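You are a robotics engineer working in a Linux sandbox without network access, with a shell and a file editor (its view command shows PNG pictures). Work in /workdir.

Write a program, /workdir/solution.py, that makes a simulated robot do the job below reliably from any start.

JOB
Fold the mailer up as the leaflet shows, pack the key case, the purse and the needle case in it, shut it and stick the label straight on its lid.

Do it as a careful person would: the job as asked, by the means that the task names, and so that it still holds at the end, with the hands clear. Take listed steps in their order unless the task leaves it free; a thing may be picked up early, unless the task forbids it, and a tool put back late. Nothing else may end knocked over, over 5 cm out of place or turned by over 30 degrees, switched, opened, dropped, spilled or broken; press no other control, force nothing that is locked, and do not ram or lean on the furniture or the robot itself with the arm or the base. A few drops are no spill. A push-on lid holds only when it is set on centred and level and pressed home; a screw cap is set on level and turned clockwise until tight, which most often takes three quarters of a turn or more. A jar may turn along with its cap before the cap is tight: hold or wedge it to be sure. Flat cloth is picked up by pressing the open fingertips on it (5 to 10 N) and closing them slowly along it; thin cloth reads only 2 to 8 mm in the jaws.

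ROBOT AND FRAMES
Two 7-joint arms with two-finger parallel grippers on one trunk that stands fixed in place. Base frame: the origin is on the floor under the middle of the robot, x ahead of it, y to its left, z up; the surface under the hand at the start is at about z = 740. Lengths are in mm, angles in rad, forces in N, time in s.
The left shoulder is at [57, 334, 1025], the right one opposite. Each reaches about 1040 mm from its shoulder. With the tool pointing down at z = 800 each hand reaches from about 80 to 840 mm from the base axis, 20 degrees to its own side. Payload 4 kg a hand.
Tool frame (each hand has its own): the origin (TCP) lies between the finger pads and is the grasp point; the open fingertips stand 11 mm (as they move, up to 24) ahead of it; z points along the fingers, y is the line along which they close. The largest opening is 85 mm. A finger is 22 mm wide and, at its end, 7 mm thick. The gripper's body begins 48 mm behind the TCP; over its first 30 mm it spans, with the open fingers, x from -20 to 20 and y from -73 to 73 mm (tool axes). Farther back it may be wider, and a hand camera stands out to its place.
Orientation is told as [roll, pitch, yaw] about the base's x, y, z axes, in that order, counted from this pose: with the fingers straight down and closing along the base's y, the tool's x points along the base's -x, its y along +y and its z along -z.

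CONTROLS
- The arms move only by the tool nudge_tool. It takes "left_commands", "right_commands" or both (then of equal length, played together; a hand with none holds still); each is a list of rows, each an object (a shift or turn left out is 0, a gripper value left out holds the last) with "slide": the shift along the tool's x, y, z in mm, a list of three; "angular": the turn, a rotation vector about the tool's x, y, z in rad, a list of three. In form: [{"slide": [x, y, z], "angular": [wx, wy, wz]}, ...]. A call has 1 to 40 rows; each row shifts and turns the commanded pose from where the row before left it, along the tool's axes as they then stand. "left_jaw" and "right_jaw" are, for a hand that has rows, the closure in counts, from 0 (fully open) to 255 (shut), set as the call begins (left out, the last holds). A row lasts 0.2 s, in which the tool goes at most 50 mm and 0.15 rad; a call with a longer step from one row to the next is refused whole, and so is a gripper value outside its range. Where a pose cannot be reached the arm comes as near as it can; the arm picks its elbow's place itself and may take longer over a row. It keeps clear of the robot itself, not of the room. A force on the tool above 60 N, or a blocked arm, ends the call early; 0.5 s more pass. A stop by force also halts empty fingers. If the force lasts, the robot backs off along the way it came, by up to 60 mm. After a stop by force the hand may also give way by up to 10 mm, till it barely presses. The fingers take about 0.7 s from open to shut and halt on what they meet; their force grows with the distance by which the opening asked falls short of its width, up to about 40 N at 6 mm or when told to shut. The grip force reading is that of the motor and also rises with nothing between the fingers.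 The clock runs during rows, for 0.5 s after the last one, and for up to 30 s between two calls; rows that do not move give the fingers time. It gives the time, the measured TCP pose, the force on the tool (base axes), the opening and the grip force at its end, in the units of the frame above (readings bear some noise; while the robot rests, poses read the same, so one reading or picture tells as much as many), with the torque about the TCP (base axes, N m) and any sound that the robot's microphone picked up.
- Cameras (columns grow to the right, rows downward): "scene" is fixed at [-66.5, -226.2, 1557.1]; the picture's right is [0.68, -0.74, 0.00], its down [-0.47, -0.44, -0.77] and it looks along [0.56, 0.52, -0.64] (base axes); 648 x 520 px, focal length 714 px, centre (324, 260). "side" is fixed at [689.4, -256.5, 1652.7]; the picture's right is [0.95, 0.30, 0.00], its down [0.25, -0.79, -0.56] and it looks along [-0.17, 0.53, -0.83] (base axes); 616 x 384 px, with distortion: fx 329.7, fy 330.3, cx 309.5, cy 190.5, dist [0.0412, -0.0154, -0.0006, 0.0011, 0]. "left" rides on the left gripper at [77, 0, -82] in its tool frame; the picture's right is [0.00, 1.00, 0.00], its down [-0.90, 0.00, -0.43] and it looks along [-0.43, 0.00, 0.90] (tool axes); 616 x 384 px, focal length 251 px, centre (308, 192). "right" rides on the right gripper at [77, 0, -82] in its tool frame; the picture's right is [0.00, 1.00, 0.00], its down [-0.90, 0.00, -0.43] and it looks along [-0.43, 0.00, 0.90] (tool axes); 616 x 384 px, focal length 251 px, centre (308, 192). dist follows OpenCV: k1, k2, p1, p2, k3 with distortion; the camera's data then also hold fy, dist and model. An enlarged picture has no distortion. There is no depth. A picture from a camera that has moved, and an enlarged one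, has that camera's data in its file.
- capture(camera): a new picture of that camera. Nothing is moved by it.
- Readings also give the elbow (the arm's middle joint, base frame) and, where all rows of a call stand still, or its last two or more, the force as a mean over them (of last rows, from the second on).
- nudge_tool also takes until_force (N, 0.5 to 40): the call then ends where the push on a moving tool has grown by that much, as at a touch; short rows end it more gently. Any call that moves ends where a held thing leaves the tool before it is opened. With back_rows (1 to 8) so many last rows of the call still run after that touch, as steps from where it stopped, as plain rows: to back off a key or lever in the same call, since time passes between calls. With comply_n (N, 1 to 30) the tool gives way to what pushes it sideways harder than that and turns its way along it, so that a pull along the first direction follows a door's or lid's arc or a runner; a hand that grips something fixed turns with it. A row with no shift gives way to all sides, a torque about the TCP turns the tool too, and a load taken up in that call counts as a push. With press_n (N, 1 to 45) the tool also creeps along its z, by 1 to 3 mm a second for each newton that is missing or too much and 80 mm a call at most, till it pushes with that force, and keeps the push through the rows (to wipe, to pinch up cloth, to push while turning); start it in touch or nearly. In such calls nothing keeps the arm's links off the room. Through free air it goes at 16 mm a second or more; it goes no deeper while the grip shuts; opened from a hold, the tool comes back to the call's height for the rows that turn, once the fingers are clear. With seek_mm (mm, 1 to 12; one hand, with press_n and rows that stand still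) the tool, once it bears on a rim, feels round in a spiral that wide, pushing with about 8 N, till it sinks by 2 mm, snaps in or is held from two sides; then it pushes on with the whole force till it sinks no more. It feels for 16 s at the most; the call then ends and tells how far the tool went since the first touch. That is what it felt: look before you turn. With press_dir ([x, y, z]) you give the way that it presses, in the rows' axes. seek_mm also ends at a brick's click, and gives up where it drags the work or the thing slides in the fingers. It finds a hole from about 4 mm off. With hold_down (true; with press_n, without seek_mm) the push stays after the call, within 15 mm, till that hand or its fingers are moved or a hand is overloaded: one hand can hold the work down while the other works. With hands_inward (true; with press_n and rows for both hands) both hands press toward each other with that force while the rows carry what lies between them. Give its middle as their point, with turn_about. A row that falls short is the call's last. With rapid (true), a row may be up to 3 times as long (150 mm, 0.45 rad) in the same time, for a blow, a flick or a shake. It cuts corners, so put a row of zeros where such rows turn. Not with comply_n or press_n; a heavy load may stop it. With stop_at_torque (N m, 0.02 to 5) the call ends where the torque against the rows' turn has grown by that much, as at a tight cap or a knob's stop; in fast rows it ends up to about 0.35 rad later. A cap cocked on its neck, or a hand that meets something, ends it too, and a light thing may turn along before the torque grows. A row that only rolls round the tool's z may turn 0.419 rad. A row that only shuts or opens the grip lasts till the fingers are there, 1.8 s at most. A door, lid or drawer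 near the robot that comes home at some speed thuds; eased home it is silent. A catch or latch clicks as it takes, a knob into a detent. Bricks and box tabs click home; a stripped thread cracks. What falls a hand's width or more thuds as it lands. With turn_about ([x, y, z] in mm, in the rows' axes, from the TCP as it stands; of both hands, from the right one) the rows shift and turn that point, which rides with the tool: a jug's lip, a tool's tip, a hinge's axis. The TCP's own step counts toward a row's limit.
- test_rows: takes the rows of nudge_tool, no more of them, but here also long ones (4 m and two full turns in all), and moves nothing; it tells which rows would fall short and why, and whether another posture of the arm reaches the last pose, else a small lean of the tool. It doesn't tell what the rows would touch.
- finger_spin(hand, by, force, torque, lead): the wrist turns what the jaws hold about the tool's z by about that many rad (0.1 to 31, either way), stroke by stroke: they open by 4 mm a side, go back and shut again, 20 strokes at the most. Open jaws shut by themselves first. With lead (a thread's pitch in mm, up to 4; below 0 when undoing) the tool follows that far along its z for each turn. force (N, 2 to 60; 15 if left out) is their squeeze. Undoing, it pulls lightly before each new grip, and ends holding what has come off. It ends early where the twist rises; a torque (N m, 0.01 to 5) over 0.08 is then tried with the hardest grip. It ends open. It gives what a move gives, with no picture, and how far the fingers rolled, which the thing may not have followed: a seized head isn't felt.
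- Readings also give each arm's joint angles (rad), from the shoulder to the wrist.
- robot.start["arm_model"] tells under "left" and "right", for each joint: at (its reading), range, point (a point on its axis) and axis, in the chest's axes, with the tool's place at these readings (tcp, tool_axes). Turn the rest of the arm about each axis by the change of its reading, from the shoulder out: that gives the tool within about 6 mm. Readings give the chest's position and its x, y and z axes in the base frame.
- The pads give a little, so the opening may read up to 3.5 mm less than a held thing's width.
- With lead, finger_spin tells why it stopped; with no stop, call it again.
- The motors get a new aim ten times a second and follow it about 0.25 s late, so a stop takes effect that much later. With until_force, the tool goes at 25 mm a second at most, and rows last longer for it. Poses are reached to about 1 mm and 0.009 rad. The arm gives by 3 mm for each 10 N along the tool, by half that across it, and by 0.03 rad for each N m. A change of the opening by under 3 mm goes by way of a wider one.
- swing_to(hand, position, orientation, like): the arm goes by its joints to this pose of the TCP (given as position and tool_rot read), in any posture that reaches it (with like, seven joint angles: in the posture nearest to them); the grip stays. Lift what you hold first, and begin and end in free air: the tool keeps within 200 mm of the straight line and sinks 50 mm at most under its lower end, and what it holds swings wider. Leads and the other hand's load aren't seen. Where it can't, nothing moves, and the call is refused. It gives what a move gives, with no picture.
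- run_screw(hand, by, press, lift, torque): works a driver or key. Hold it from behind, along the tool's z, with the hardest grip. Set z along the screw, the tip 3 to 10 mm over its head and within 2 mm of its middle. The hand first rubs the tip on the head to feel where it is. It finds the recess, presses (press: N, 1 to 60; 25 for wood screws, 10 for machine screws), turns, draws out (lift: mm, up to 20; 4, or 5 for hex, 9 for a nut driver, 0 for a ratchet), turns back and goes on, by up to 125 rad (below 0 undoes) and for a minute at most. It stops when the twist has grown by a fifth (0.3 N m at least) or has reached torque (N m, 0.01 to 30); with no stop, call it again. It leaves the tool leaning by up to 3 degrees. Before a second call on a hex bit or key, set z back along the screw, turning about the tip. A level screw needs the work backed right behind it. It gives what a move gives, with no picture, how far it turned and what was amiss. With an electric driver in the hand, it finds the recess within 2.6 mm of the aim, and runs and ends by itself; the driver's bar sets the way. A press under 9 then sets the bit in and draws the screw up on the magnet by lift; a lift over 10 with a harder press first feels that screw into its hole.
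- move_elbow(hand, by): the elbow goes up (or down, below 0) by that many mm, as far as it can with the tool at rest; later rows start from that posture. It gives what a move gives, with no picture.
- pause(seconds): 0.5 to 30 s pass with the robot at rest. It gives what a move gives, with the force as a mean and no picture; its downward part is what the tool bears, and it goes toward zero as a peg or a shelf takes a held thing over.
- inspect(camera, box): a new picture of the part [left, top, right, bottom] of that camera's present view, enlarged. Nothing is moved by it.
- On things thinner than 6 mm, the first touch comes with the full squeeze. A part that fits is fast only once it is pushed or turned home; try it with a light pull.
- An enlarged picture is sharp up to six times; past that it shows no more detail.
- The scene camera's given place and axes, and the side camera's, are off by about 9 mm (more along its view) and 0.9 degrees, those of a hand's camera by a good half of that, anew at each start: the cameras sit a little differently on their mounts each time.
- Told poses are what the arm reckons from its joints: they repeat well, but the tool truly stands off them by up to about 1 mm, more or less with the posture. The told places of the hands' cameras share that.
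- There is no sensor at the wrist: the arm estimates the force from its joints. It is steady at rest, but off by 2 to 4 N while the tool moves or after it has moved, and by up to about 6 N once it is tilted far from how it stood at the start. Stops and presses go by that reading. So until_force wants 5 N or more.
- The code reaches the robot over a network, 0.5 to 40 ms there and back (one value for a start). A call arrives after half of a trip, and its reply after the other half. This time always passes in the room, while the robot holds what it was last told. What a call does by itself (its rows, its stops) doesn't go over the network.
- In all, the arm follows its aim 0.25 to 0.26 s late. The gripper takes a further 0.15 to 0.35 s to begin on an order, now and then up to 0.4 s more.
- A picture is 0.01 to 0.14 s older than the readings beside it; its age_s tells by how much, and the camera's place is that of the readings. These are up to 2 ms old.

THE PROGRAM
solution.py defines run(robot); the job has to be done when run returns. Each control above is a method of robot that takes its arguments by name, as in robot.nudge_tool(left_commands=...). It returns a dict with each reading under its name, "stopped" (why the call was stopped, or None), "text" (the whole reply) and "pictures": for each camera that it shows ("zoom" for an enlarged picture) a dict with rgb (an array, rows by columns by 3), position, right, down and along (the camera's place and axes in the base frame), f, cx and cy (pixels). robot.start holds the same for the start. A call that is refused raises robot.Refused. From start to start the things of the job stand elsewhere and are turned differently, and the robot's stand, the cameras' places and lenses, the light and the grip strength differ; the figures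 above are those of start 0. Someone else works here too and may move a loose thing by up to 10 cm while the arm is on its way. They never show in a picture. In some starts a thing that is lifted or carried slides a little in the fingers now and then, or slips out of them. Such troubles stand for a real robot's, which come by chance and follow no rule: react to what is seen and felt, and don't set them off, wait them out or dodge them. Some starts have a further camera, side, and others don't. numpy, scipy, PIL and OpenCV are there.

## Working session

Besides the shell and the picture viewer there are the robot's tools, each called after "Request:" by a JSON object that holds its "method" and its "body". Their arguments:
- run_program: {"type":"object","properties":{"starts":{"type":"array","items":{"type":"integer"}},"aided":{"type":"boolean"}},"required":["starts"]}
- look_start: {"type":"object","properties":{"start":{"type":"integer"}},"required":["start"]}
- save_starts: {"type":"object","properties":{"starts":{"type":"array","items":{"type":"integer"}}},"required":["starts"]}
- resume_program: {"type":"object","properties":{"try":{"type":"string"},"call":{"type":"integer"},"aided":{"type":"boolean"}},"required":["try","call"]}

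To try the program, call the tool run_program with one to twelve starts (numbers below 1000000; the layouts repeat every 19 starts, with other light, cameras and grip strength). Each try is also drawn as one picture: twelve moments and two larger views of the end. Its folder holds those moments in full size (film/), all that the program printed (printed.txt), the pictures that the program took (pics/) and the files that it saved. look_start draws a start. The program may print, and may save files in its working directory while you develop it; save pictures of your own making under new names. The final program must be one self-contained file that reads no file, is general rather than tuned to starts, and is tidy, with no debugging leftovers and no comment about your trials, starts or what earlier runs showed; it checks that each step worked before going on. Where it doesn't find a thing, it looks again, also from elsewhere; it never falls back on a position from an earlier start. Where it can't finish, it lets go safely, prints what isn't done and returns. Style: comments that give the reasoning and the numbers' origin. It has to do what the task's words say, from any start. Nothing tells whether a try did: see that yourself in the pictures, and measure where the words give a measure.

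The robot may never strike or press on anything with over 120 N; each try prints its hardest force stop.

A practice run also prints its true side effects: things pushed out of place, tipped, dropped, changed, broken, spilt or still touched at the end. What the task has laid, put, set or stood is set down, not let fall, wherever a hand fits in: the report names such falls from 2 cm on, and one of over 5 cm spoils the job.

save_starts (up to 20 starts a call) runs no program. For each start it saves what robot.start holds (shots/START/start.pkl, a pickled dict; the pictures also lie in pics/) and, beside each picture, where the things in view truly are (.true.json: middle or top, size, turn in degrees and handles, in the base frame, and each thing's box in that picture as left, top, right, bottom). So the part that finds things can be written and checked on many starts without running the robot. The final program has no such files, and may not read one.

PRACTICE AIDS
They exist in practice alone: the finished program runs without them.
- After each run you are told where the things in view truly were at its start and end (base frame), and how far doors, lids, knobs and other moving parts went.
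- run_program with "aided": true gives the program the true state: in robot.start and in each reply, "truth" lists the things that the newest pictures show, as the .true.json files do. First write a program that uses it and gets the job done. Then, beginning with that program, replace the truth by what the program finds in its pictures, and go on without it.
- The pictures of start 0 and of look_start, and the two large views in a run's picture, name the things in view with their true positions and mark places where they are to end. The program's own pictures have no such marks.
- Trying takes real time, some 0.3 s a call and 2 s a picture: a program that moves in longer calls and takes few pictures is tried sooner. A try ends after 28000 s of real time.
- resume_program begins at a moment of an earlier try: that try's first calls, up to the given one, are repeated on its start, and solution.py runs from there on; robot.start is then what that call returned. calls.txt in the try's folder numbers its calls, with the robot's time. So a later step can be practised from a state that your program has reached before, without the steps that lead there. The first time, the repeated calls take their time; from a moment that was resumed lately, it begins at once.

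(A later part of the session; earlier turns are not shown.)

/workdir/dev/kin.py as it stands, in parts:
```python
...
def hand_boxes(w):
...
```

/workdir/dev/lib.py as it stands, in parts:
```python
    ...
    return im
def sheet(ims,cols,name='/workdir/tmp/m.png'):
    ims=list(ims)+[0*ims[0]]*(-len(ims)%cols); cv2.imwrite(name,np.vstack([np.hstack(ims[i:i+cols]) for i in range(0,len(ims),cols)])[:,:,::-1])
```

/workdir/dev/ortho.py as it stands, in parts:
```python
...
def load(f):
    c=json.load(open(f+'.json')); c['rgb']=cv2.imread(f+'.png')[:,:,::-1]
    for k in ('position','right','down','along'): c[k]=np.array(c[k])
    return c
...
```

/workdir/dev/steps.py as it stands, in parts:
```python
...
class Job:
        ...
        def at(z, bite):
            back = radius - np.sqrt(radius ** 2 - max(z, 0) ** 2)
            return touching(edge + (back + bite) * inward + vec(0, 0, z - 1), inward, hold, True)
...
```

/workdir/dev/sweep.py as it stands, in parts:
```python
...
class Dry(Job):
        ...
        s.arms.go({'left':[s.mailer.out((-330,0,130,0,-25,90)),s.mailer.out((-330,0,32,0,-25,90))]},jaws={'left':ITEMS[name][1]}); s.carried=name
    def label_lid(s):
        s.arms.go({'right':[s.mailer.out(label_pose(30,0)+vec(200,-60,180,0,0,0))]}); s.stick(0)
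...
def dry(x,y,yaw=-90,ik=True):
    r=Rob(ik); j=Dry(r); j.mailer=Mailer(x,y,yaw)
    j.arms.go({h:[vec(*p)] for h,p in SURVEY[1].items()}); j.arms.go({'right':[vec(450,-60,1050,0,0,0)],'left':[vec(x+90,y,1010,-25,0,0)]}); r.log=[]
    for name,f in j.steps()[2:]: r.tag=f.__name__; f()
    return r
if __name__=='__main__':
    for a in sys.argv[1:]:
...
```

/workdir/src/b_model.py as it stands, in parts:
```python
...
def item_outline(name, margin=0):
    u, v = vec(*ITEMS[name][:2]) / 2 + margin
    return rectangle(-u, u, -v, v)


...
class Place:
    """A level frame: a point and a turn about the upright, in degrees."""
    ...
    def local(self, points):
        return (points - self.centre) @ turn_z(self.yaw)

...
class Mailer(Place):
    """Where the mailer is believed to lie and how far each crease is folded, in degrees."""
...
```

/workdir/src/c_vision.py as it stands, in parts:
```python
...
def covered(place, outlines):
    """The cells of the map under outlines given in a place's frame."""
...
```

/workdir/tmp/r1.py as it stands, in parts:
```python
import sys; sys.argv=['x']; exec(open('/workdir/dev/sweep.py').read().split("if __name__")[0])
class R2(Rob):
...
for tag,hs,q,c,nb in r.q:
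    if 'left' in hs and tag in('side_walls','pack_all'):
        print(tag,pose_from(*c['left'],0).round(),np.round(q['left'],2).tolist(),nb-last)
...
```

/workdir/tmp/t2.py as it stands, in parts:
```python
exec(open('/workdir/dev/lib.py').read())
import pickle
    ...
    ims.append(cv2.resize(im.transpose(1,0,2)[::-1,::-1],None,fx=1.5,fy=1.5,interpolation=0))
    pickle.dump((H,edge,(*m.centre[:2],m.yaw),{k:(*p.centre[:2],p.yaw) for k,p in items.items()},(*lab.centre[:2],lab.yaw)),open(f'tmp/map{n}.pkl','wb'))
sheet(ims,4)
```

```bash
cd /workdir && cat runs/038_start12/printed.txt | head -30; cat runs/039_start12/printed.txt | head -30; head -20 runs/029_start12/printed.txt; tail -5 runs/039_start12/calls.txt | cut -c1-400; sed -n 1,80p dev/steps.py
```

```text
begin       t476 c[462 268] y-92 p [-42  -3   5] F [ 0 -2 31] front=88 back=86 lfe=86 lbe=86 ro=90 rt=48 ri=125 rbe=90
   STOP stopped in row 4 (right hand): the held thing left the tool; the commanded pose is now the measured one
swung       t483 c[462 268] y-92 p [97  4 18] F [0 0 3] rt=60 ri=120
pressed     t486 c[462 268] y-92 p [96  4 15] F [ 12 -10  45] rt=80 ri=100 heard: click, click
loosened    t488 c[462 268] y-92 p [95  4 13] F [ 11 -10  45] rt=94 ri=86
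locked      t491 c[462 268] y-92 p [ 98   5 103] F [ 1  0 -2] 
before      t508 c[462 268] y-92 p [-254    0   61] F [1 1 2] 
prise [ 9.2 10.2  6.3] 11.0
prised      t521 c[463 268] y-92 p [-261   -1   39] F [ 1  0 -1] li=14
hooked      t526 c[463 268] y-92 p [-171    0   94] F [-4  4  0] lt=8 li=25 rfe=90
outer up    t531 c[463 268] y-92 p [-70   0 121] F [-3  3  2] lo=82 lt=6 li=22
outer free  t534 c[463 269] y-92 p [-254   -1   89] F [-3  2  1] lt=1 li=15
under       t538 c[463 269] y-92 p [-115    0   83] F [-5  3  1] lo=84 lt=3 li=18 lbe=89
curl        t544 c[463 269] y-92 p [-72   3  27] F [-1  3  2] lo=89 lt=13 li=117 lfe=90
   STOP stopped in row 4 (left hand): the held thing left the tool; the commanded pose is now the measured one
w14.3       t553 c[464 270] y-92 p [-93   0  33] F [ 2  1 -1] lo=90 lt=46 li=126 lbe=90 rt=93
   STOP stopped in row 7 (left hand): the held thing left the tool; the commanded pose is now the measured one
swung       t559 c[464 271] y-92 p [-97   5  20] F [ 7  0 -2] lt=59 li=120
pressed     t561 c[464 271] y-92 p [-97   5  14] F [ 7 -5 43] lt=82 li=98 heard: click, click
loosened    t563 c[464 271] y-92 p [-98   5  13] F [ 7 -6 46] lt=95 li=85
locked      t566 c[464 271] y-92 p [-97   4 115] F [1 1 3] lt=94
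walls done  t575 c[463 269] y-92 p [-242   -9  169] F [-2  2  0] 
Traceback (most recent call last):
  File "solution.py", line 693, in run
    for n in ('key case','purse','needle case'): level=j.pack(n,level)
                                                       ~~~~~~^^^^^^^^^
begin       t575 c[463 269] y-92 p [-242   -9  170] F [-2  2  1] lo=90 lt=94 lfe=90 ro=90 rt=93 ri=86 rfe=90 rbe=90
over item   t580 c[463 269] y-92 p [-363  -22   32] F [2 0 1] back=86 flap=10 li=86 lbe=90
key case 47.6 38.9
carried     t588 c[463 269] y-92 p [-190  -10  129] F [0 1 2] 
47.6 {'name': 'key case', 'centre': [460.0, 459.0, 875.0], 'size': [95.0, 48.0, 17.0], 'yaw': -2.0, 'tilt': 0, 'foot_top_z': [867.0, 884.0]}
   STOP stopped in row 4 (left hand): the force on the tool changed by as much as was asked; the commanded pose now li
packed      t597 c[463 269] y-92 p [  0  -7 120] F [0 2 2] front=88
{'name': 'key case', 'centre': [468.0, 268.0, 751.0], 'size': [95.0, 48.0, 17.0], 'yaw': -2.0, 'tilt': 0, 'foot_top_z': [743.0, 760.0]}
over item   t602 c[463 269] y-92 p [-341  206   32] F [0 2 2] 
purse 52.0 39.2
carried     t609 c[463 269] y-92 p [-190  -10  130] F [2 1 2] 
52.0 {'name': 'purse', 'centre': [459.0, 459.0, 877.0], 'size': [76.0, 52.0, 18.0], 'yaw': 178.0, 'tilt': 0, 'foot_top_z': [868.0, 886.0]}
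   STOP stopped in row 4 (left hand): the force on the tool changed by as much as was asked; the commanded pose now li
packed      t617 c[463 269] y-92 p [  0  -7 120] F [1 1 2] 
{'name': 'purse', 'centre': [469.0, 270.0, 769.0], 'size': [76.0, 52.0, 18.0], 'yaw': 178.0, 'tilt': 0, 'foot_top_z': [760.0, 778.0]}
over item   t622 c[463 269] y-92 p [-215  174   32] F [-1  1  1] 
needle case 40.1 39.4
carried     t630 c[463 269] y-92 p [-191  -11  129] F [-1  4  0] 
40.1 {'name': 'needle case', 'centre': [459.0, 460.0, 873.0], 'size': [70.0, 40.0, 16.0], 'yaw': 178.0, 'tilt': 0, 'foot_top_z': [865.0, 882.0]}
   STOP stopped in row 4 (left hand): the force on the tool changed by as much as was asked; the commanded pose now li
packed      t638 c[463 269] y-92 p [  0  -7 120] F [1 2 0] 
{'name': 'needle case', 'centre': [469.0, 268.0, 786.0], 'size': [70.0, 40.0, 16.0], 'yaw': 178.0, 'tilt': 0, 'foot_top_z': [778.0, 794.0]}
astride     t650 c[463 269] y-92 p [-129   66  154] F [-1  1 -1] 
2.7 2.7
wings in    t657 c[462 269] y-92 p [-83  25 154] F [-2  1  2] lid=4 lw=96 rw=96
lowered     t662 c[567 265] y-92 p [-83 -24 106] F [-2  3  2] lid=43
released    t668 c[566 266] y-92 p [-199  -54  171] F [1 3 2] lw=55 rw=55
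set         t672 c[551 302] y-94 p [  7 -33 208] F [-1  0  2] back=89 lid=21 flap=6
flap        t675 c[550 306] y-95 p [-24 -72 156] F [1 2 0] flap=10
flap        t677 c[550 306] y-95 p [-30 -46 120] F [-1  1  0] 
begin       t312 c[460 267] y-91 p [ 29 181 230] F [0 3 1] back=82 flap=10 rfe=-13
want 50     t333 c[461 267] y-91 p [-132   38   17] F [-3  6  0] front=87 back=86 lfe=-13 lbe=49
want 100    t335 c[461 267] y-91 p [-95  19  18] F [-5  6  3] lbe=100
want 150    t337 c[461 268] y-91 p [-60  32  18] F [-4  3  3] back=78 lbe=148
left back ear t347 c[461 268] y-91 p [-193   29   68] F [-1  2  1] lbe=87
want 37     t352 c[461 268] y-91 p [-138  -46   15] F [-3  3  0] front=89 lfe=34
want 97     t355 c[461 268] y-91 p [-96 -19  15] F [-5  4  1] lfe=96
want 150    t357 c[461 268] y-91 p [-64 -30  17] F [-3  5  2] front=83 lfe=148
left front ear t367 c[461 268] y-91 p [-193  -27   65] F [-4  3  1] lfe=88
want 50     t389 c[461 268] y-91 p [133  41  19] F [ 0  0 -1] back=83 rbe=47
want 110    t392 c[461 268] y-91 p [89 22 18] F [ 0  0 -2] back=81 rbe=109
want 150    t393 c[461 268] y-91 p [62 33 16] F [ 0 -1 -1] back=78 rbe=150
right back ear t404 c[461 268] y-91 p [193  31  69] F [ 0 -1 -1] back=76 rbe=88
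want 38     t409 c[461 268] y-91 p [138 -47  17] F [-1 -2  0] front=87 rfe=36
want 98     t411 c[461 268] y-91 p [ 96 -19  18] F [ 1 -1 -1] rfe=96
want 150    t413 c[461 268] y-91 p [ 63 -30  17] F [-1  1  0] rfe=150
right front ear t423 c[462 268] y-91 p [193 -28  69] F [-3  1  0] front=84 rfe=88
before      t431 c[462 268] y-91 p [254   1  61] F [ 0  1 -1] 
prise [7.9 8.7 8.5] 12.6
prised      t444 c[462 269] y-91 p [261  -1  39] F [1 1 0] ri=14
400 689.3 s capture
401 691.3 s nudge_tool
402 691.4 s capture
403 691.5 s capture
404 691.7 s capture


def crease_moment(angle):
    return min(angle, 12 + 0.47 * (angle - 12))


def crease_angle(moment, rest=0.0):
    return max(rest + moment, 12 + (moment - 12) / 0.47)


def rest_after(angle):
    return max(0.0, 0.53 * (angle - 12))


def on_panel(angles, name, u, v, face=-1):
    axes, shift = panel_frames(angles)[name]
    return axes @ vec(u, v, face * CARD / 2) + shift, axes[:, 2]


def above(pose, z):
    return raised(pose, max(0.0, z - pose[2] - (TIP_CORNERS @ axes_of(pose).T)[:, 2].min()))


def leaning(sideways, forward, spin=90):
    axes = turn([0, np.radians(sideways), 0]) @ turn([np.radians(forward), 0, 0]) @ axes_of(vec(0, 0, 0, 0, 0, spin))
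    return pose_from(np.zeros(3), axes, spin)[3:]


def finger_at(point, opening, hold, toward):
    axes = axes_of(np.r_[0, 0, 0, hold])
    side = np.sign(axes[:, 1] @ toward)
    return np.r_[point - axes @ vec(0, side * opening / 2, -13 * (opening / 85) ** 2.2), hold]


def hook_path(s, v, steps):
    return [finger_at(vec(s * (98.2 + r * cosd(a)), v, 1.5 + r * sind(a)), 70, leaning(s * 45, 0), (s, 0, 0)) for r, a in steps]


def roll_pose(s, curl, opening):
    lean = np.interp(curl, (45, 90, 120, 155), (50, 30, 15, 0))
    crease = vec(98.2 - 6.8 * sind(curl / 2), 70.6 + 6.8 * cosd(curl / 2)) + 1.5 * vec(cosd(curl), sind(curl))
    u = 100.2 - opening * cosd(lean)
    z = crease[1] + (crease[0] - u) * cosd(curl) / sind(curl) if curl < 160 else 0
    return finger_at(vec(s * u, 0, max(z, 33)), opening, leaning(s * lean, np.interp(lean, (30, 50), (20, 8))), (-s, 0, 0))


def wing_pose(side, back, lid, fold):
    s, name = SIDE[side], side + ' wing'
    axes, shift = panel_frames({'back': back, 'lid': lid, name: fold})[name]
    x, z = axes @ vec(-s, 0, 0), axes @ vec(0, -1, 0)
    tip = axes @ vec(s * (87 + 42), 130.2 + 84, 0) + shift
    return pose_from(tip - TIP * z, np.stack([x, np.cross(z, x), z], 1), 90)


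SPAN = 62


def flap_pose(back, L, f, by_edge, u=-10):
    angles = {'back': back, 'lid': 90 - back + L, 'flap': f}
    hold = (0, -np.interp(L + f, (125, 165), (35, 18)), 90)
    if by_edge:
        return np.r_[on_panel(angles, 'flap', u, 311.5, 0)[0] + 1.5 * axes_of(np.r_[0, 0, 0, hold])[:, 2], hold]
    return touching(*on_panel(angles, 'flap', u, 249.6 + 51), hold, True)


def tuck_pose(back, L, f, u=-15):
    r = np.interp(L + f, (125, 162, 178), (48, 43, 31))
    point, _ = on_panel({'back': back, 'lid': 90 - back + L, 'flap': f}, 'flap', u, 249.6 + r)
    lean = max(0.0, np.degrees(np.arcsin((r + 1.5 * np.tan(np.radians(f / 2))) * sind(f) / SPAN)) + L - 90)
    point = point + vec(0, np.interp(L + f, (80, 100), (6.5, 0)), 0)
    return finger_at(point, SPAN, (0, -lean, 180), (0, -1, 0))


def lid_pose(back, L, a, lean, u=-15):
    point, _ = on_panel({'back': back, 'lid': 90 - back + L}, 'lid', u, 130.2 + a)
    return finger_at(point, SPAN, (0, -lean, 180), (0, 1, 0))


HOLD_WALL = (99.5, 0, 65, 25, 0, 0)
HOLD_IN = {'left': (-42, -5, 3, -15, 0, 180), 'right': (42, -5, 3, 15, 0, 0)}
```

```bash
cd /workdir && sed -n 80,330p dev/steps.py
```

```text
HOLD_IN = {'left': (-42, -5, 3, -15, 0, 180), 'right': (42, -5, 3, 15, 0, 0)}
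HOLD_B = (50, -20, 7, 45, -12, 270)
OTHER = {'left': 'right', 'right': 'left'}
FRONT = {'left': 258.0, 'right': 270.0}


class Job:
    def __init__(self, robot):
        self.arms = Arms(robot)
        self.eyes = Eyes(robot, self.arms)
        self.mailer = None
        self.holder = None

    def go(self, hand, path, opening=None, free=False, **options):
        jaws = None if opening is None else {hand: opening}
        (self.arms.move if free else self.arms.go)({hand: [self.mailer.out(p) for p in path]}, jaws=jaws, **options)
        self.follow_holder()

    def where(self, hand):
        return self.mailer.into(self.arms.pose(hand))

    def follow_holder(self):
        if self.holder:
            hand, was = self.holder
            now = self.arms.pose(hand)[:2]
            self.mailer.centre[:2] += now - was
            self.holder = hand, now

    def hold(self, hand, pose, opening=0, newtons=32):
        pose = np.asarray(pose, float)
        self.go(hand, [raised(pose, 130), raised(pose, 5)], opening)
        self.arms.press(hand, newtons, hold_down=True)
        self.holder = hand, self.arms.pose(hand)[:2]

    def park(self, hand, spin=None):
        here = self.mailer.into(self.arms.aim[hand])
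        place = vec(SIDE[hand] * 240, -10, 170, SIDE[hand] * 10, 0, here[5])
        self.go(hand, [raised(here, max(0, 130 - here[2])), place], speed=240)
        if spin is not None:
            self.go(hand, [np.r_[place[:5], spin]])

    def let_go(self):
        hand, _ = self.holder
        self.holder = None
        self.arms.aim[hand] = self.arms.pose(hand)
        here = self.where(hand)
        self.go(hand, [raised(here, 25)], speed=60, wait=1)
        self.go(hand, [raised(here, 130)])

    def drag(self, centre, yaw):
        m = self.mailer
        pose = vec(0, 0, -8, 0, 0, 90)
        self.go('left', [raised(pose, 130), raised(pose, 6)], 85)
        self.arms.press('left', 12)
        start = m.into(self.arms.aim['left'])
        self.arms.press('left', 12, path=[Mailer([*centre, 740], yaw).out(start)], speed=60, spin_rate=15)
        self.arms.go({'left': [raised(self.arms.aim['left'], 130)]})
        self.eyes.look(m, 'left', 'dragged')

    def prise(self, hand, edge, inward, radius, hold, height=38):
        m, arms = self.mailer, self.arms
        edge, inward = vec(*edge, 0), vec(*inward, 0)

        def at(z, bite):
            back = radius - np.sqrt(radius ** 2 - max(z, 0) ** 2)
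            return touching(edge + (back + bite) * inward + vec(0, 0, z - 1), inward, hold, True)
        self.go(hand, [at(0, -7) + vec(0, 0, 15, 0, 0, 0), raised(at(0, -7), 4), at(0, -7)], speed=60, wait=2, loaded=True)
        idle = arms.force(hand)
        push = lambda: (idle - arms.force(hand)) @ m.way(inward)
        bite = 7.0
        self.go(hand, [at(0, bite)], speed=30, wait=2, loaded=True)
        log = [push()]
        for rise in (np.arange(1, 13), np.arange(14, height + 1, 2)):
            bite += np.clip((13 - push()) * 0.6, -1, 4)
            self.go(hand, [at(z, bite) for z in rise], speed=30, loaded=True)
            log += [push()]
        print('prise', np.array(log), round(bite, 1))
        caught = push() > 4
        self.go(hand, [at(height, -5), raised(at(0, -12), height - 10)], speed=60)
        return caught

    def overfold(self, name, e, u, hold, top=146):
        m = self.mailer

        def push(a):
            if a <= 90:
                p, _ = on_panel({name: a}, name, u, e * 130.3)
                return touching(vec(p[0], p[1] - e * 3, max(2, p[2] - 20 + a / 12)), (0, -e, 0), hold(a))
            return touching(*on_panel({name: a}, name, u, e * (61.4 + 57)), hold(a))
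        a0 = m.angles[name]
        first = push(a0) + vec(0, e * 14, 0, 0, 0, 0)
        yield first
        self.go('left', [push(a) for a in np.r_[np.arange(a0, top - 3, 6), top]], speed=50, loaded=True)
        self.arms.note(self.arms.robot.pause(seconds=8))
        self.eyes.look(m, 'left', 'over', ('right',))
        self.go('left', [push(a) for a in (120, 100, 85, 70, 60)], speed=100)

    def front_wall(self):
        m, arms = self.mailer, self.arms
        hold = (0, 0, 90)
        self.hold('right', (0, 28, 7, 40, 0, 90))
        self.go('left', [(-25, -150, 130, *hold)], 0)
        self.eyes.look(m, 'left', 'held')
        self.prise('left', (-25, -130.5), (0, 1), 69, hold)
        self.eyes.look(m, 'left', 'lifted')
        for first in self.overfold('front', -1, -25, lambda a: hold):
            self.go('left', [first])
        self.go('left', [raised(self.where('left'), 100)])
        self.eyes.look(m, 'left', 'front done')
        self.let_go()

    def back_wall(self):
        m, arms = self.mailer, self.arms
        look = lambda t: self.eyes.look(m, 'left', t, ('right',))
        self.hold('right', (0, 155, 7, 25, -28, 90))
        u = 0
        self.go('left', [(-200, 100, 150, 0, 0, 90), (u, 200, 100, 0, 0, 90), (u, 325, 30, 0, -5, 90)], 0)
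        look('held')
        self.prise('left', (u, 311.5), (0, -1), 62, (0, -5, 90))
        look('prised')
        assert m.angles['flap'] > 10
        self.go('left', [(u, 290, 70, 0, 0, 90), (u, 275, 70, 0, 0, 180)], 85)
        f0 = m.angles['flap']

        def hooked(f, lead):
            z = max(6, 62 * sind(f) - 14)
            return (u, 249.6 + 62 * cosd(f) + 1.5 * sind(f) - lead - 42.5, z - 11, 0, 0, 180)
        self.go('left', [raised(vec(*hooked(f0, -8)), 30), hooked(f0, -8), hooked(f0, 4)], speed=50, loaded=True)
        self.go('left', [hooked(f, 4) for f in np.arange(f0, 66, 5)], speed=25, loaded=True)
        look('hooked')
        grip = vec(u, 250, 38, 0, 0, 180)
        arms.move({'left': [m.out(grip)]}, speed=45, jaws={'left': 0}, wait=4, loaded=True)
        print(arms.width('left'))
        look('pinched')
        self.let_go()
        self.hold('right', HOLD_B)
        pull = lambda a: vec(u, 61.4 + 189 * cosd(a), 38 + 189 * sind(a), 0, -max(0, a - 90) / 2, 180)
        for part in ((0, 10, 20, 30), (40, 50, 60), (70, 80, 90), (100, 108, 116)):
            self.go('left', [pull(a) for a in part], speed=80, loaded=True)
            look('pull %d' % part[-1])
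        arms.note(arms.robot.pause(seconds=6))
        self.go('left', [pull(a) for a in (108, 100, 90, 80, 72)], speed=120, loaded=True)
        self.go('left', [pull(72)], 85, wait=3)
        self.go('left', [raised(pull(72), 40), (30, 255, 245, 0, -12, 90)])
        look('pulled')
        self.back_over()

    def back_over(self):
        m = self.mailer
        look = lambda t: self.eyes.look(m, 'right', t)
        self.let_go()
        self.hold('right', (205, 10, -8, 25, 0, 180), 85)
        look('held')
        u = 30
        push = lambda a: touching(*on_panel({'back': a}, 'back', u, 61.4 + 55), (0, np.interp(a, (80, 135), (28, 6)), 90))
        self.go('left', [(u, 275, 160, 0, -3, 90), (u, 275, 40, 0, 0, 90), (u, 230, 35, 0, 12, 90), (u, 200, 35, 0, 20, 90)], 0)
        self.go('left', [(u, 170, 40, 0, 26, 90), (u, 140, 45, 0, 30, 90), push(75)], speed=80)
        look('75')
        self.go('left', [push(a) for a in (85, 95, 105, 115)], speed=50, loaded=True)
        look('115')
        self.go('left', [push(a) for a in (125, 133, 140, 147, 153)], speed=50, loaded=True)
        self.arms.note(self.arms.robot.pause(seconds=8))
        look('147')
        self.go('left', [push(a) for a in (130, 115, 100, 85, 75)] + [(u, 160, 60, 0, 5, 90)], speed=100)
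        self.go('left', [(u, 180, 230, 0, 0, 90)])
        look('back done')
        self.let_go()

    def ear(self, side, end, top=150):
        m, s, e = self.mailer, SIDE[side], (-1 if end == 'front' else 1)
        name = f'{side} {end} ear'
        look = lambda t: self.eyes.look(m, side, t)
        wall = m.angles[end]

        def push(b):
            f = np.clip((b - 30) / 70, 0, 1)
            hold = (s * (48 - 15 * f), -10 - 10 * f, FRONT[side]) if end == 'back' else (s * 48, 0, FRONT[side])
            return above(touching(*on_panel({end: wall, name: b}, name, s * (95 + 44), e * (61.4 + 17)), hold), 9)
        b0 = m.angles[name]
        first = push(b0) + vec(0, e * 20, 0, 0, 0, 0)
        away = first + vec(s * 80, 0, 40, 0, 0, 0)
        self.go(side, [raised(away, 100), away, first], 0)
        self.go(side, [push(b) for b in np.r_[np.arange(b0, top, 12), top]], speed=60, loaded=True)
        self.arms.note(self.arms.robot.pause(seconds=7))
        self.go(side, [push(b) for b in (125, 105, 85, 65)] + [push(65) + vec(s * 70, 0, 50, 0, 0, 0)], speed=100)
        look(name)

    def ears(self, side):
        other = OTHER[side]
        self.park(side, FRONT[side])
        self.park(other, HOLD_IN[other][5])
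        self.hold(other, HOLD_IN[other])
        self.ear(side, 'back')
        self.ear(side, 'front')

    def true_wall(self, side, end, angle):
        m, s, e = self.mailer, SIDE[side], (-1 if end == 'front' else 1)
        push = lambda a: touching(*on_panel({end: a}, end, s * 76, e * (61.4 + 48)), (s * 52, 22 if e > 0 else -6, FRONT[side]))
        first = push(62)
        away = first + vec(s * 100, 0, 20, 0, 0, 0)
        self.go(side, [away, first])
        self.go(side, [push(80), push(angle)], speed=40, loaded=True, wait=1)
        self.eyes.look(m, side, 'true ' + end, (OTHER[side],))
        self.go(side, [first, away], speed=150)

    def side_wall(self, side, v=0):
        m, s, arms = self.mailer, SIDE[side], self.arms
        look = lambda t: self.eyes.look(m, side, t)
        self.park(side, 90)
        self.go(side, [(s * 255, v, 60, 0, 0, 90)], 0)
        look('before')
        self.prise(side, (s * 242, v), (-s, 0), 72, (0, 0, 90), 50)
        look('prised')
        enter = hook_path(s, v, [(152, 1.8), (134, 2.2)])
        self.go(side, [raised(enter[0], 30), enter[0]], 70, speed=100)
        self.go(side, [enter[1]] + hook_path(s, v, [(130, 10), (128, 20), (126, 35)]), speed=50, loaded=True)
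        look('hooked')
        self.go(side, hook_path(s, v, [(112, 45), (100, 58), (100, 70), (100, 80), (100, 89)]), speed=60, loaded=True, wait=10)
        look('outer up')
        self.go(side, hook_path(s, v, [(100, 75), (100, 60), (105, 40), (165, 33), (200, 20)]), speed=120)
        look('outer free')
        self.roll(side)

    def roll(self, side):
        m, s, arms = self.mailer, SIDE[side], self.arms
        look = lambda t: self.eyes.look(m, side, t)
        under = lambda r, a: finger_at(vec(s * (98.2 + r * cosd(a)), 0, 1.5 + r * sind(a)), 55, leaning(s * 50, 0), (-s, 0, 0))
        self.go(side, [under(165, 22), under(110, 33)], 55)
        self.go(side, [under(105, a) for a in (45, 60, 75, 88)], speed=70, loaded=True)
        look('under')
        self.go(side, [roll_pose(s, c, 55) for c in (45, 55, 65, 75, 85, 95, 105, 115, 123, 130)], speed=40, spin_rate=25, loaded=True)
        look('curl')
        for c, w in ((141, 42), (153, 30), (168, 18), (180, 12)):
            self.go(side, [raised(roll_pose(s, c, w), 0)], w, speed=12, spin_rate=10, loaded=True, wait=1)
        look('w%.1f' % arms.width(side))
        self.lock(side)

    def lock(self, side):
        m, s, arms = self.mailer, SIDE[side], self.arms
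        look = lambda t: self.eyes.look(m, side, t)
        seat = np.r_[s * 94, 5, 20, leaning(0, 30)]
        self.go(side, [seat], speed=30, spin_rate=15, loaded=True)
        arms.press(side, 6, wait=3)
        self.go(side, [swung(self.where(side), vec(s * 94, 0, 74), (0, -s * 7, 0))], spin_rate=7, wait=1, loaded=True)
        look('swung')
        arms.press(side, 45, wait=8)
        look('pressed')
        arms.press(side, 45, wait=4, jaws={side: 19})
        look('loosened')
        here = self.where(side)
        self.go(side, [swung(raised(here, 14), vec(s * 94, 0, 74), (0, s * 5, 0))], 24, speed=40)
```

```bash
cd /workdir && cat > tmp/z1.py <<'E'
import sys; sys.argv=['x']; exec(open('/workdir/dev/sweep.py').read().split("if __name__")[0])
r=dry(465,265,ik=False)
m=Mailer(465,265,-90)
G=np.array([[a,b,c] for a in np.linspace(-1,1,7) for b in np.linspace(-1,1,7) for c in np.linspace(-1,1,7)])
cache={}
def pts(w):
    w=round(w/5)*5
    if w not in cache: cache[w]=np.vstack([c+(G*h)@R.T for c,h,R in kin.hand_boxes(w)])
    return cache[w]
H={}
prev=None
for tag,hs in r.log:
    A=H.setdefault(tag,np.full((250,280),300.))
    for h,(p,R,w) in hs.items():
        if prev and (prev[h][0]==p).all() and (prev[h][1]==R).all(): continue
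        for f in (1,.66,.33) if prev else (1,):
            pp=p if f==1 else p*f+prev[h][0]*(1-f)
            q=m.local(pp+pts(w)@R.T); i=np.clip(((q[:,0]+560)/4).astype(int),0,279); j=np.clip(((500-q[:,1])/4).astype(int),0,249)
            np.minimum.at(A,(j,i),q[:,2])
    prev=hs
ims=[]
H['all']=np.min([v for k,v in H.items() if k not in('pack_all','label_lid')],0)
pickle.dump(H,open('tmp/H.pkl','wb'))
for k,A in H.items():
    A=cv2.erode(np.float32(A),np.ones((3,3)))
    im=np.full(A.shape+(3,),255,np.uint8)
    for z,c in ((200,(225,225,255)),(140,(170,220,170)),(90,(255,200,80)),(30,(230,60,60))): im[A<z]=c
    im=cv2.resize(im,None,fx=2,fy=2,interpolation=0)
    for g in range(-500,501,100):
        cv2.line(im,((g+560)//2,0),((g+560)//2,500),(150,150,150) if g else (0,0,0)); cv2.line(im,(0,(500-g)//2),(560,(500-g)//2),(150,150,150) if g else (0,0,0))
    for o in BLANK: cv2.polylines(im,[np.int32([((u+560)/2,(500-v)/2) for u,v in o])],True,(0,0,0))
    cv2.putText(im,k,(5,20),0,.7,(0,0,0),2); ims.append(im[:400])
cv2.imwrite('tmp/m.png',np.vstack([np.hstack(ims[i:i+3]) for i in range(0,9,3)])[:,:,::-1])
E
time python tmp/z1.py
```

```text
real	0m1.771s
user	0m1.919s
sys	0m0.040s
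```

View /workdir/tmp/m.png

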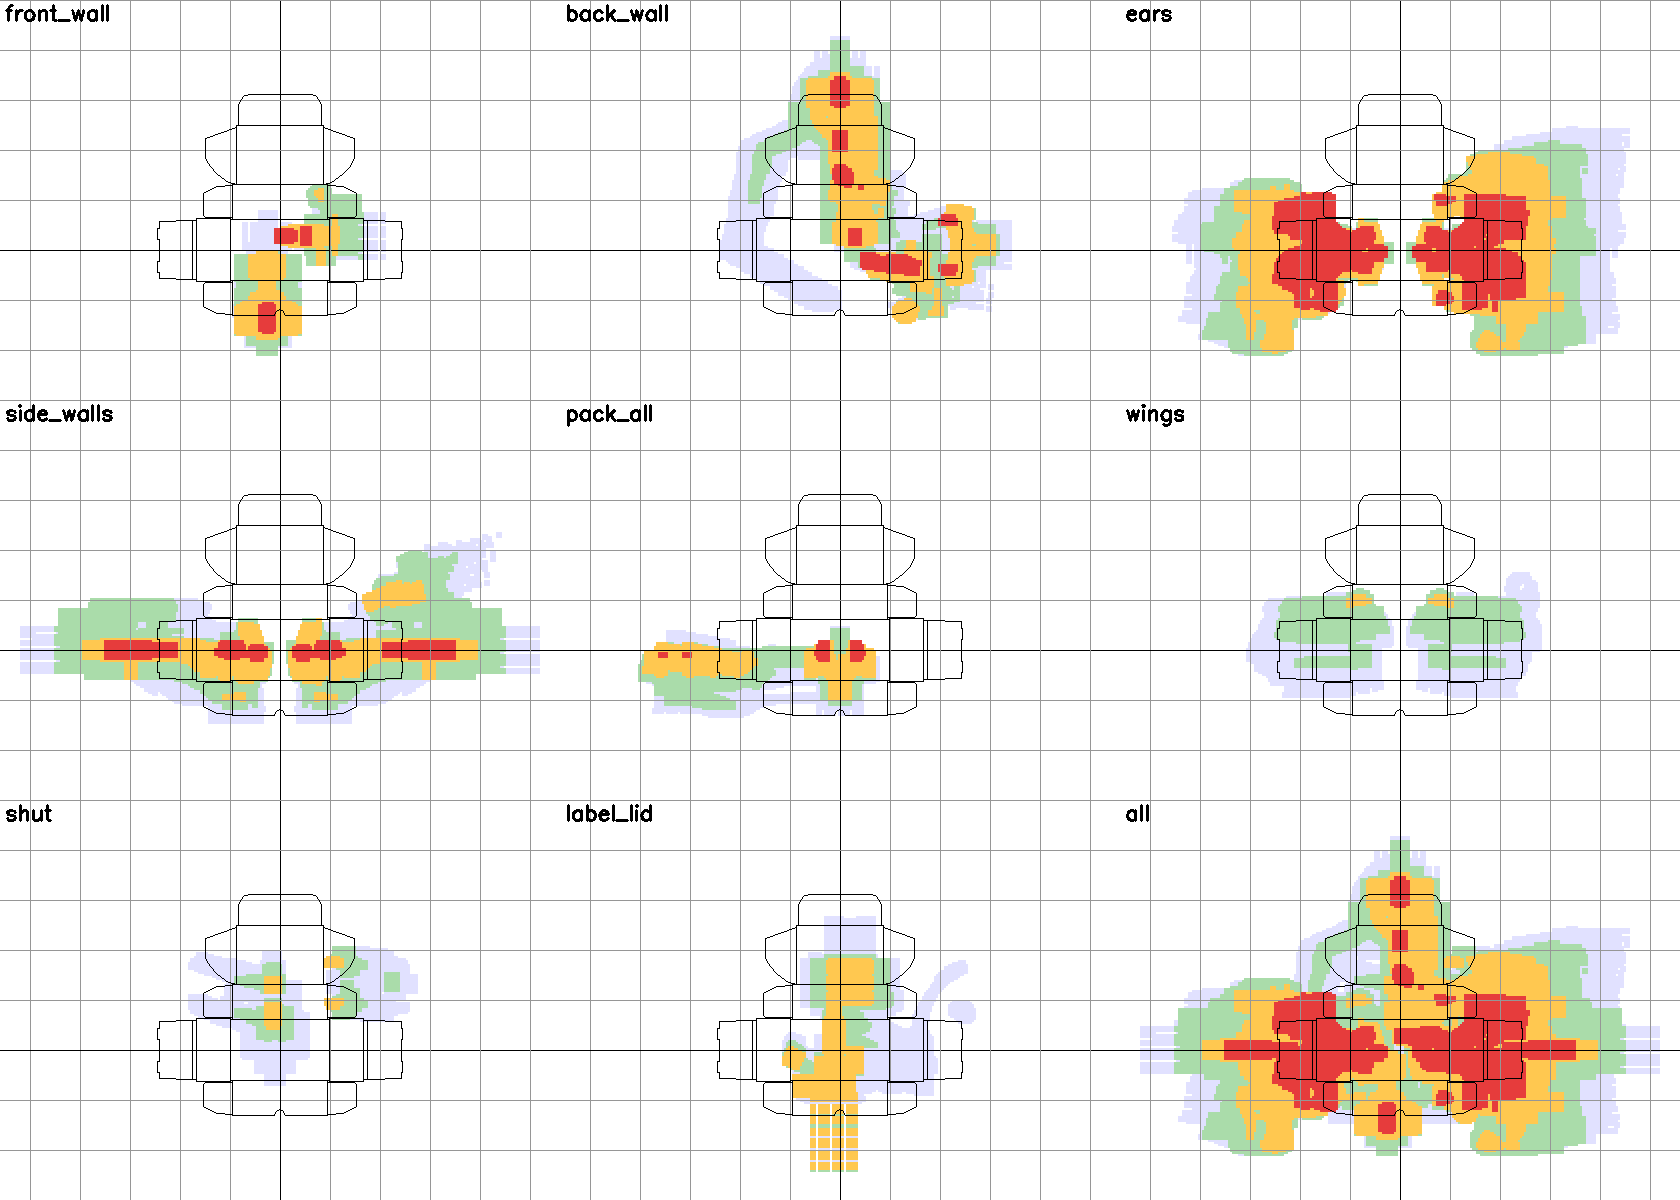

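```bash
cd /workdir && cat > tmp/z2.py <<'E'
exec(open('/workdir/dev/lib.py').read())
import pickle
ims=[]
for n in (0,2,4,7,8,9,10,13,15,17):
    H,edge,mm,items,lab=pickle.load(open(f'tmp/map{n}.pkl','rb'))
    im=np.full(H.shape+(3,),255,np.uint8); im[H]=(90,90,90)
    im[covered(Place(*mm),BLANK)]=(220,190,140); im[covered(Place(*lab),[FEEDER])]=0; im[covered(Place(*lab),[LABEL])]=(200,200,255)
    for k,p in items.items(): im[covered(Place(*p),[item_outline(k)])]=(255,0,0)
    im[:,int((edge-120)/4)]=(0,0,255)
    for g in range(200,1080,100): im[::2,(g-120)//4]=(0,160,0)
    for g in range(-400,960,100): im[(g+480)//4,::2]=(0,160,0) if g else (255,0,0)
    im=cv2.resize(im.transpose(1,0,2)[::-1,::-1],None,fx=1.3,fy=1.3,interpolation=0).copy(); cv2.putText(im,str(n),(5,280),0,.8,(0,0,0),2); ims.append(im)
sheet(ims,4)
E
python tmp/z2.py
```

```text
(no output)
```

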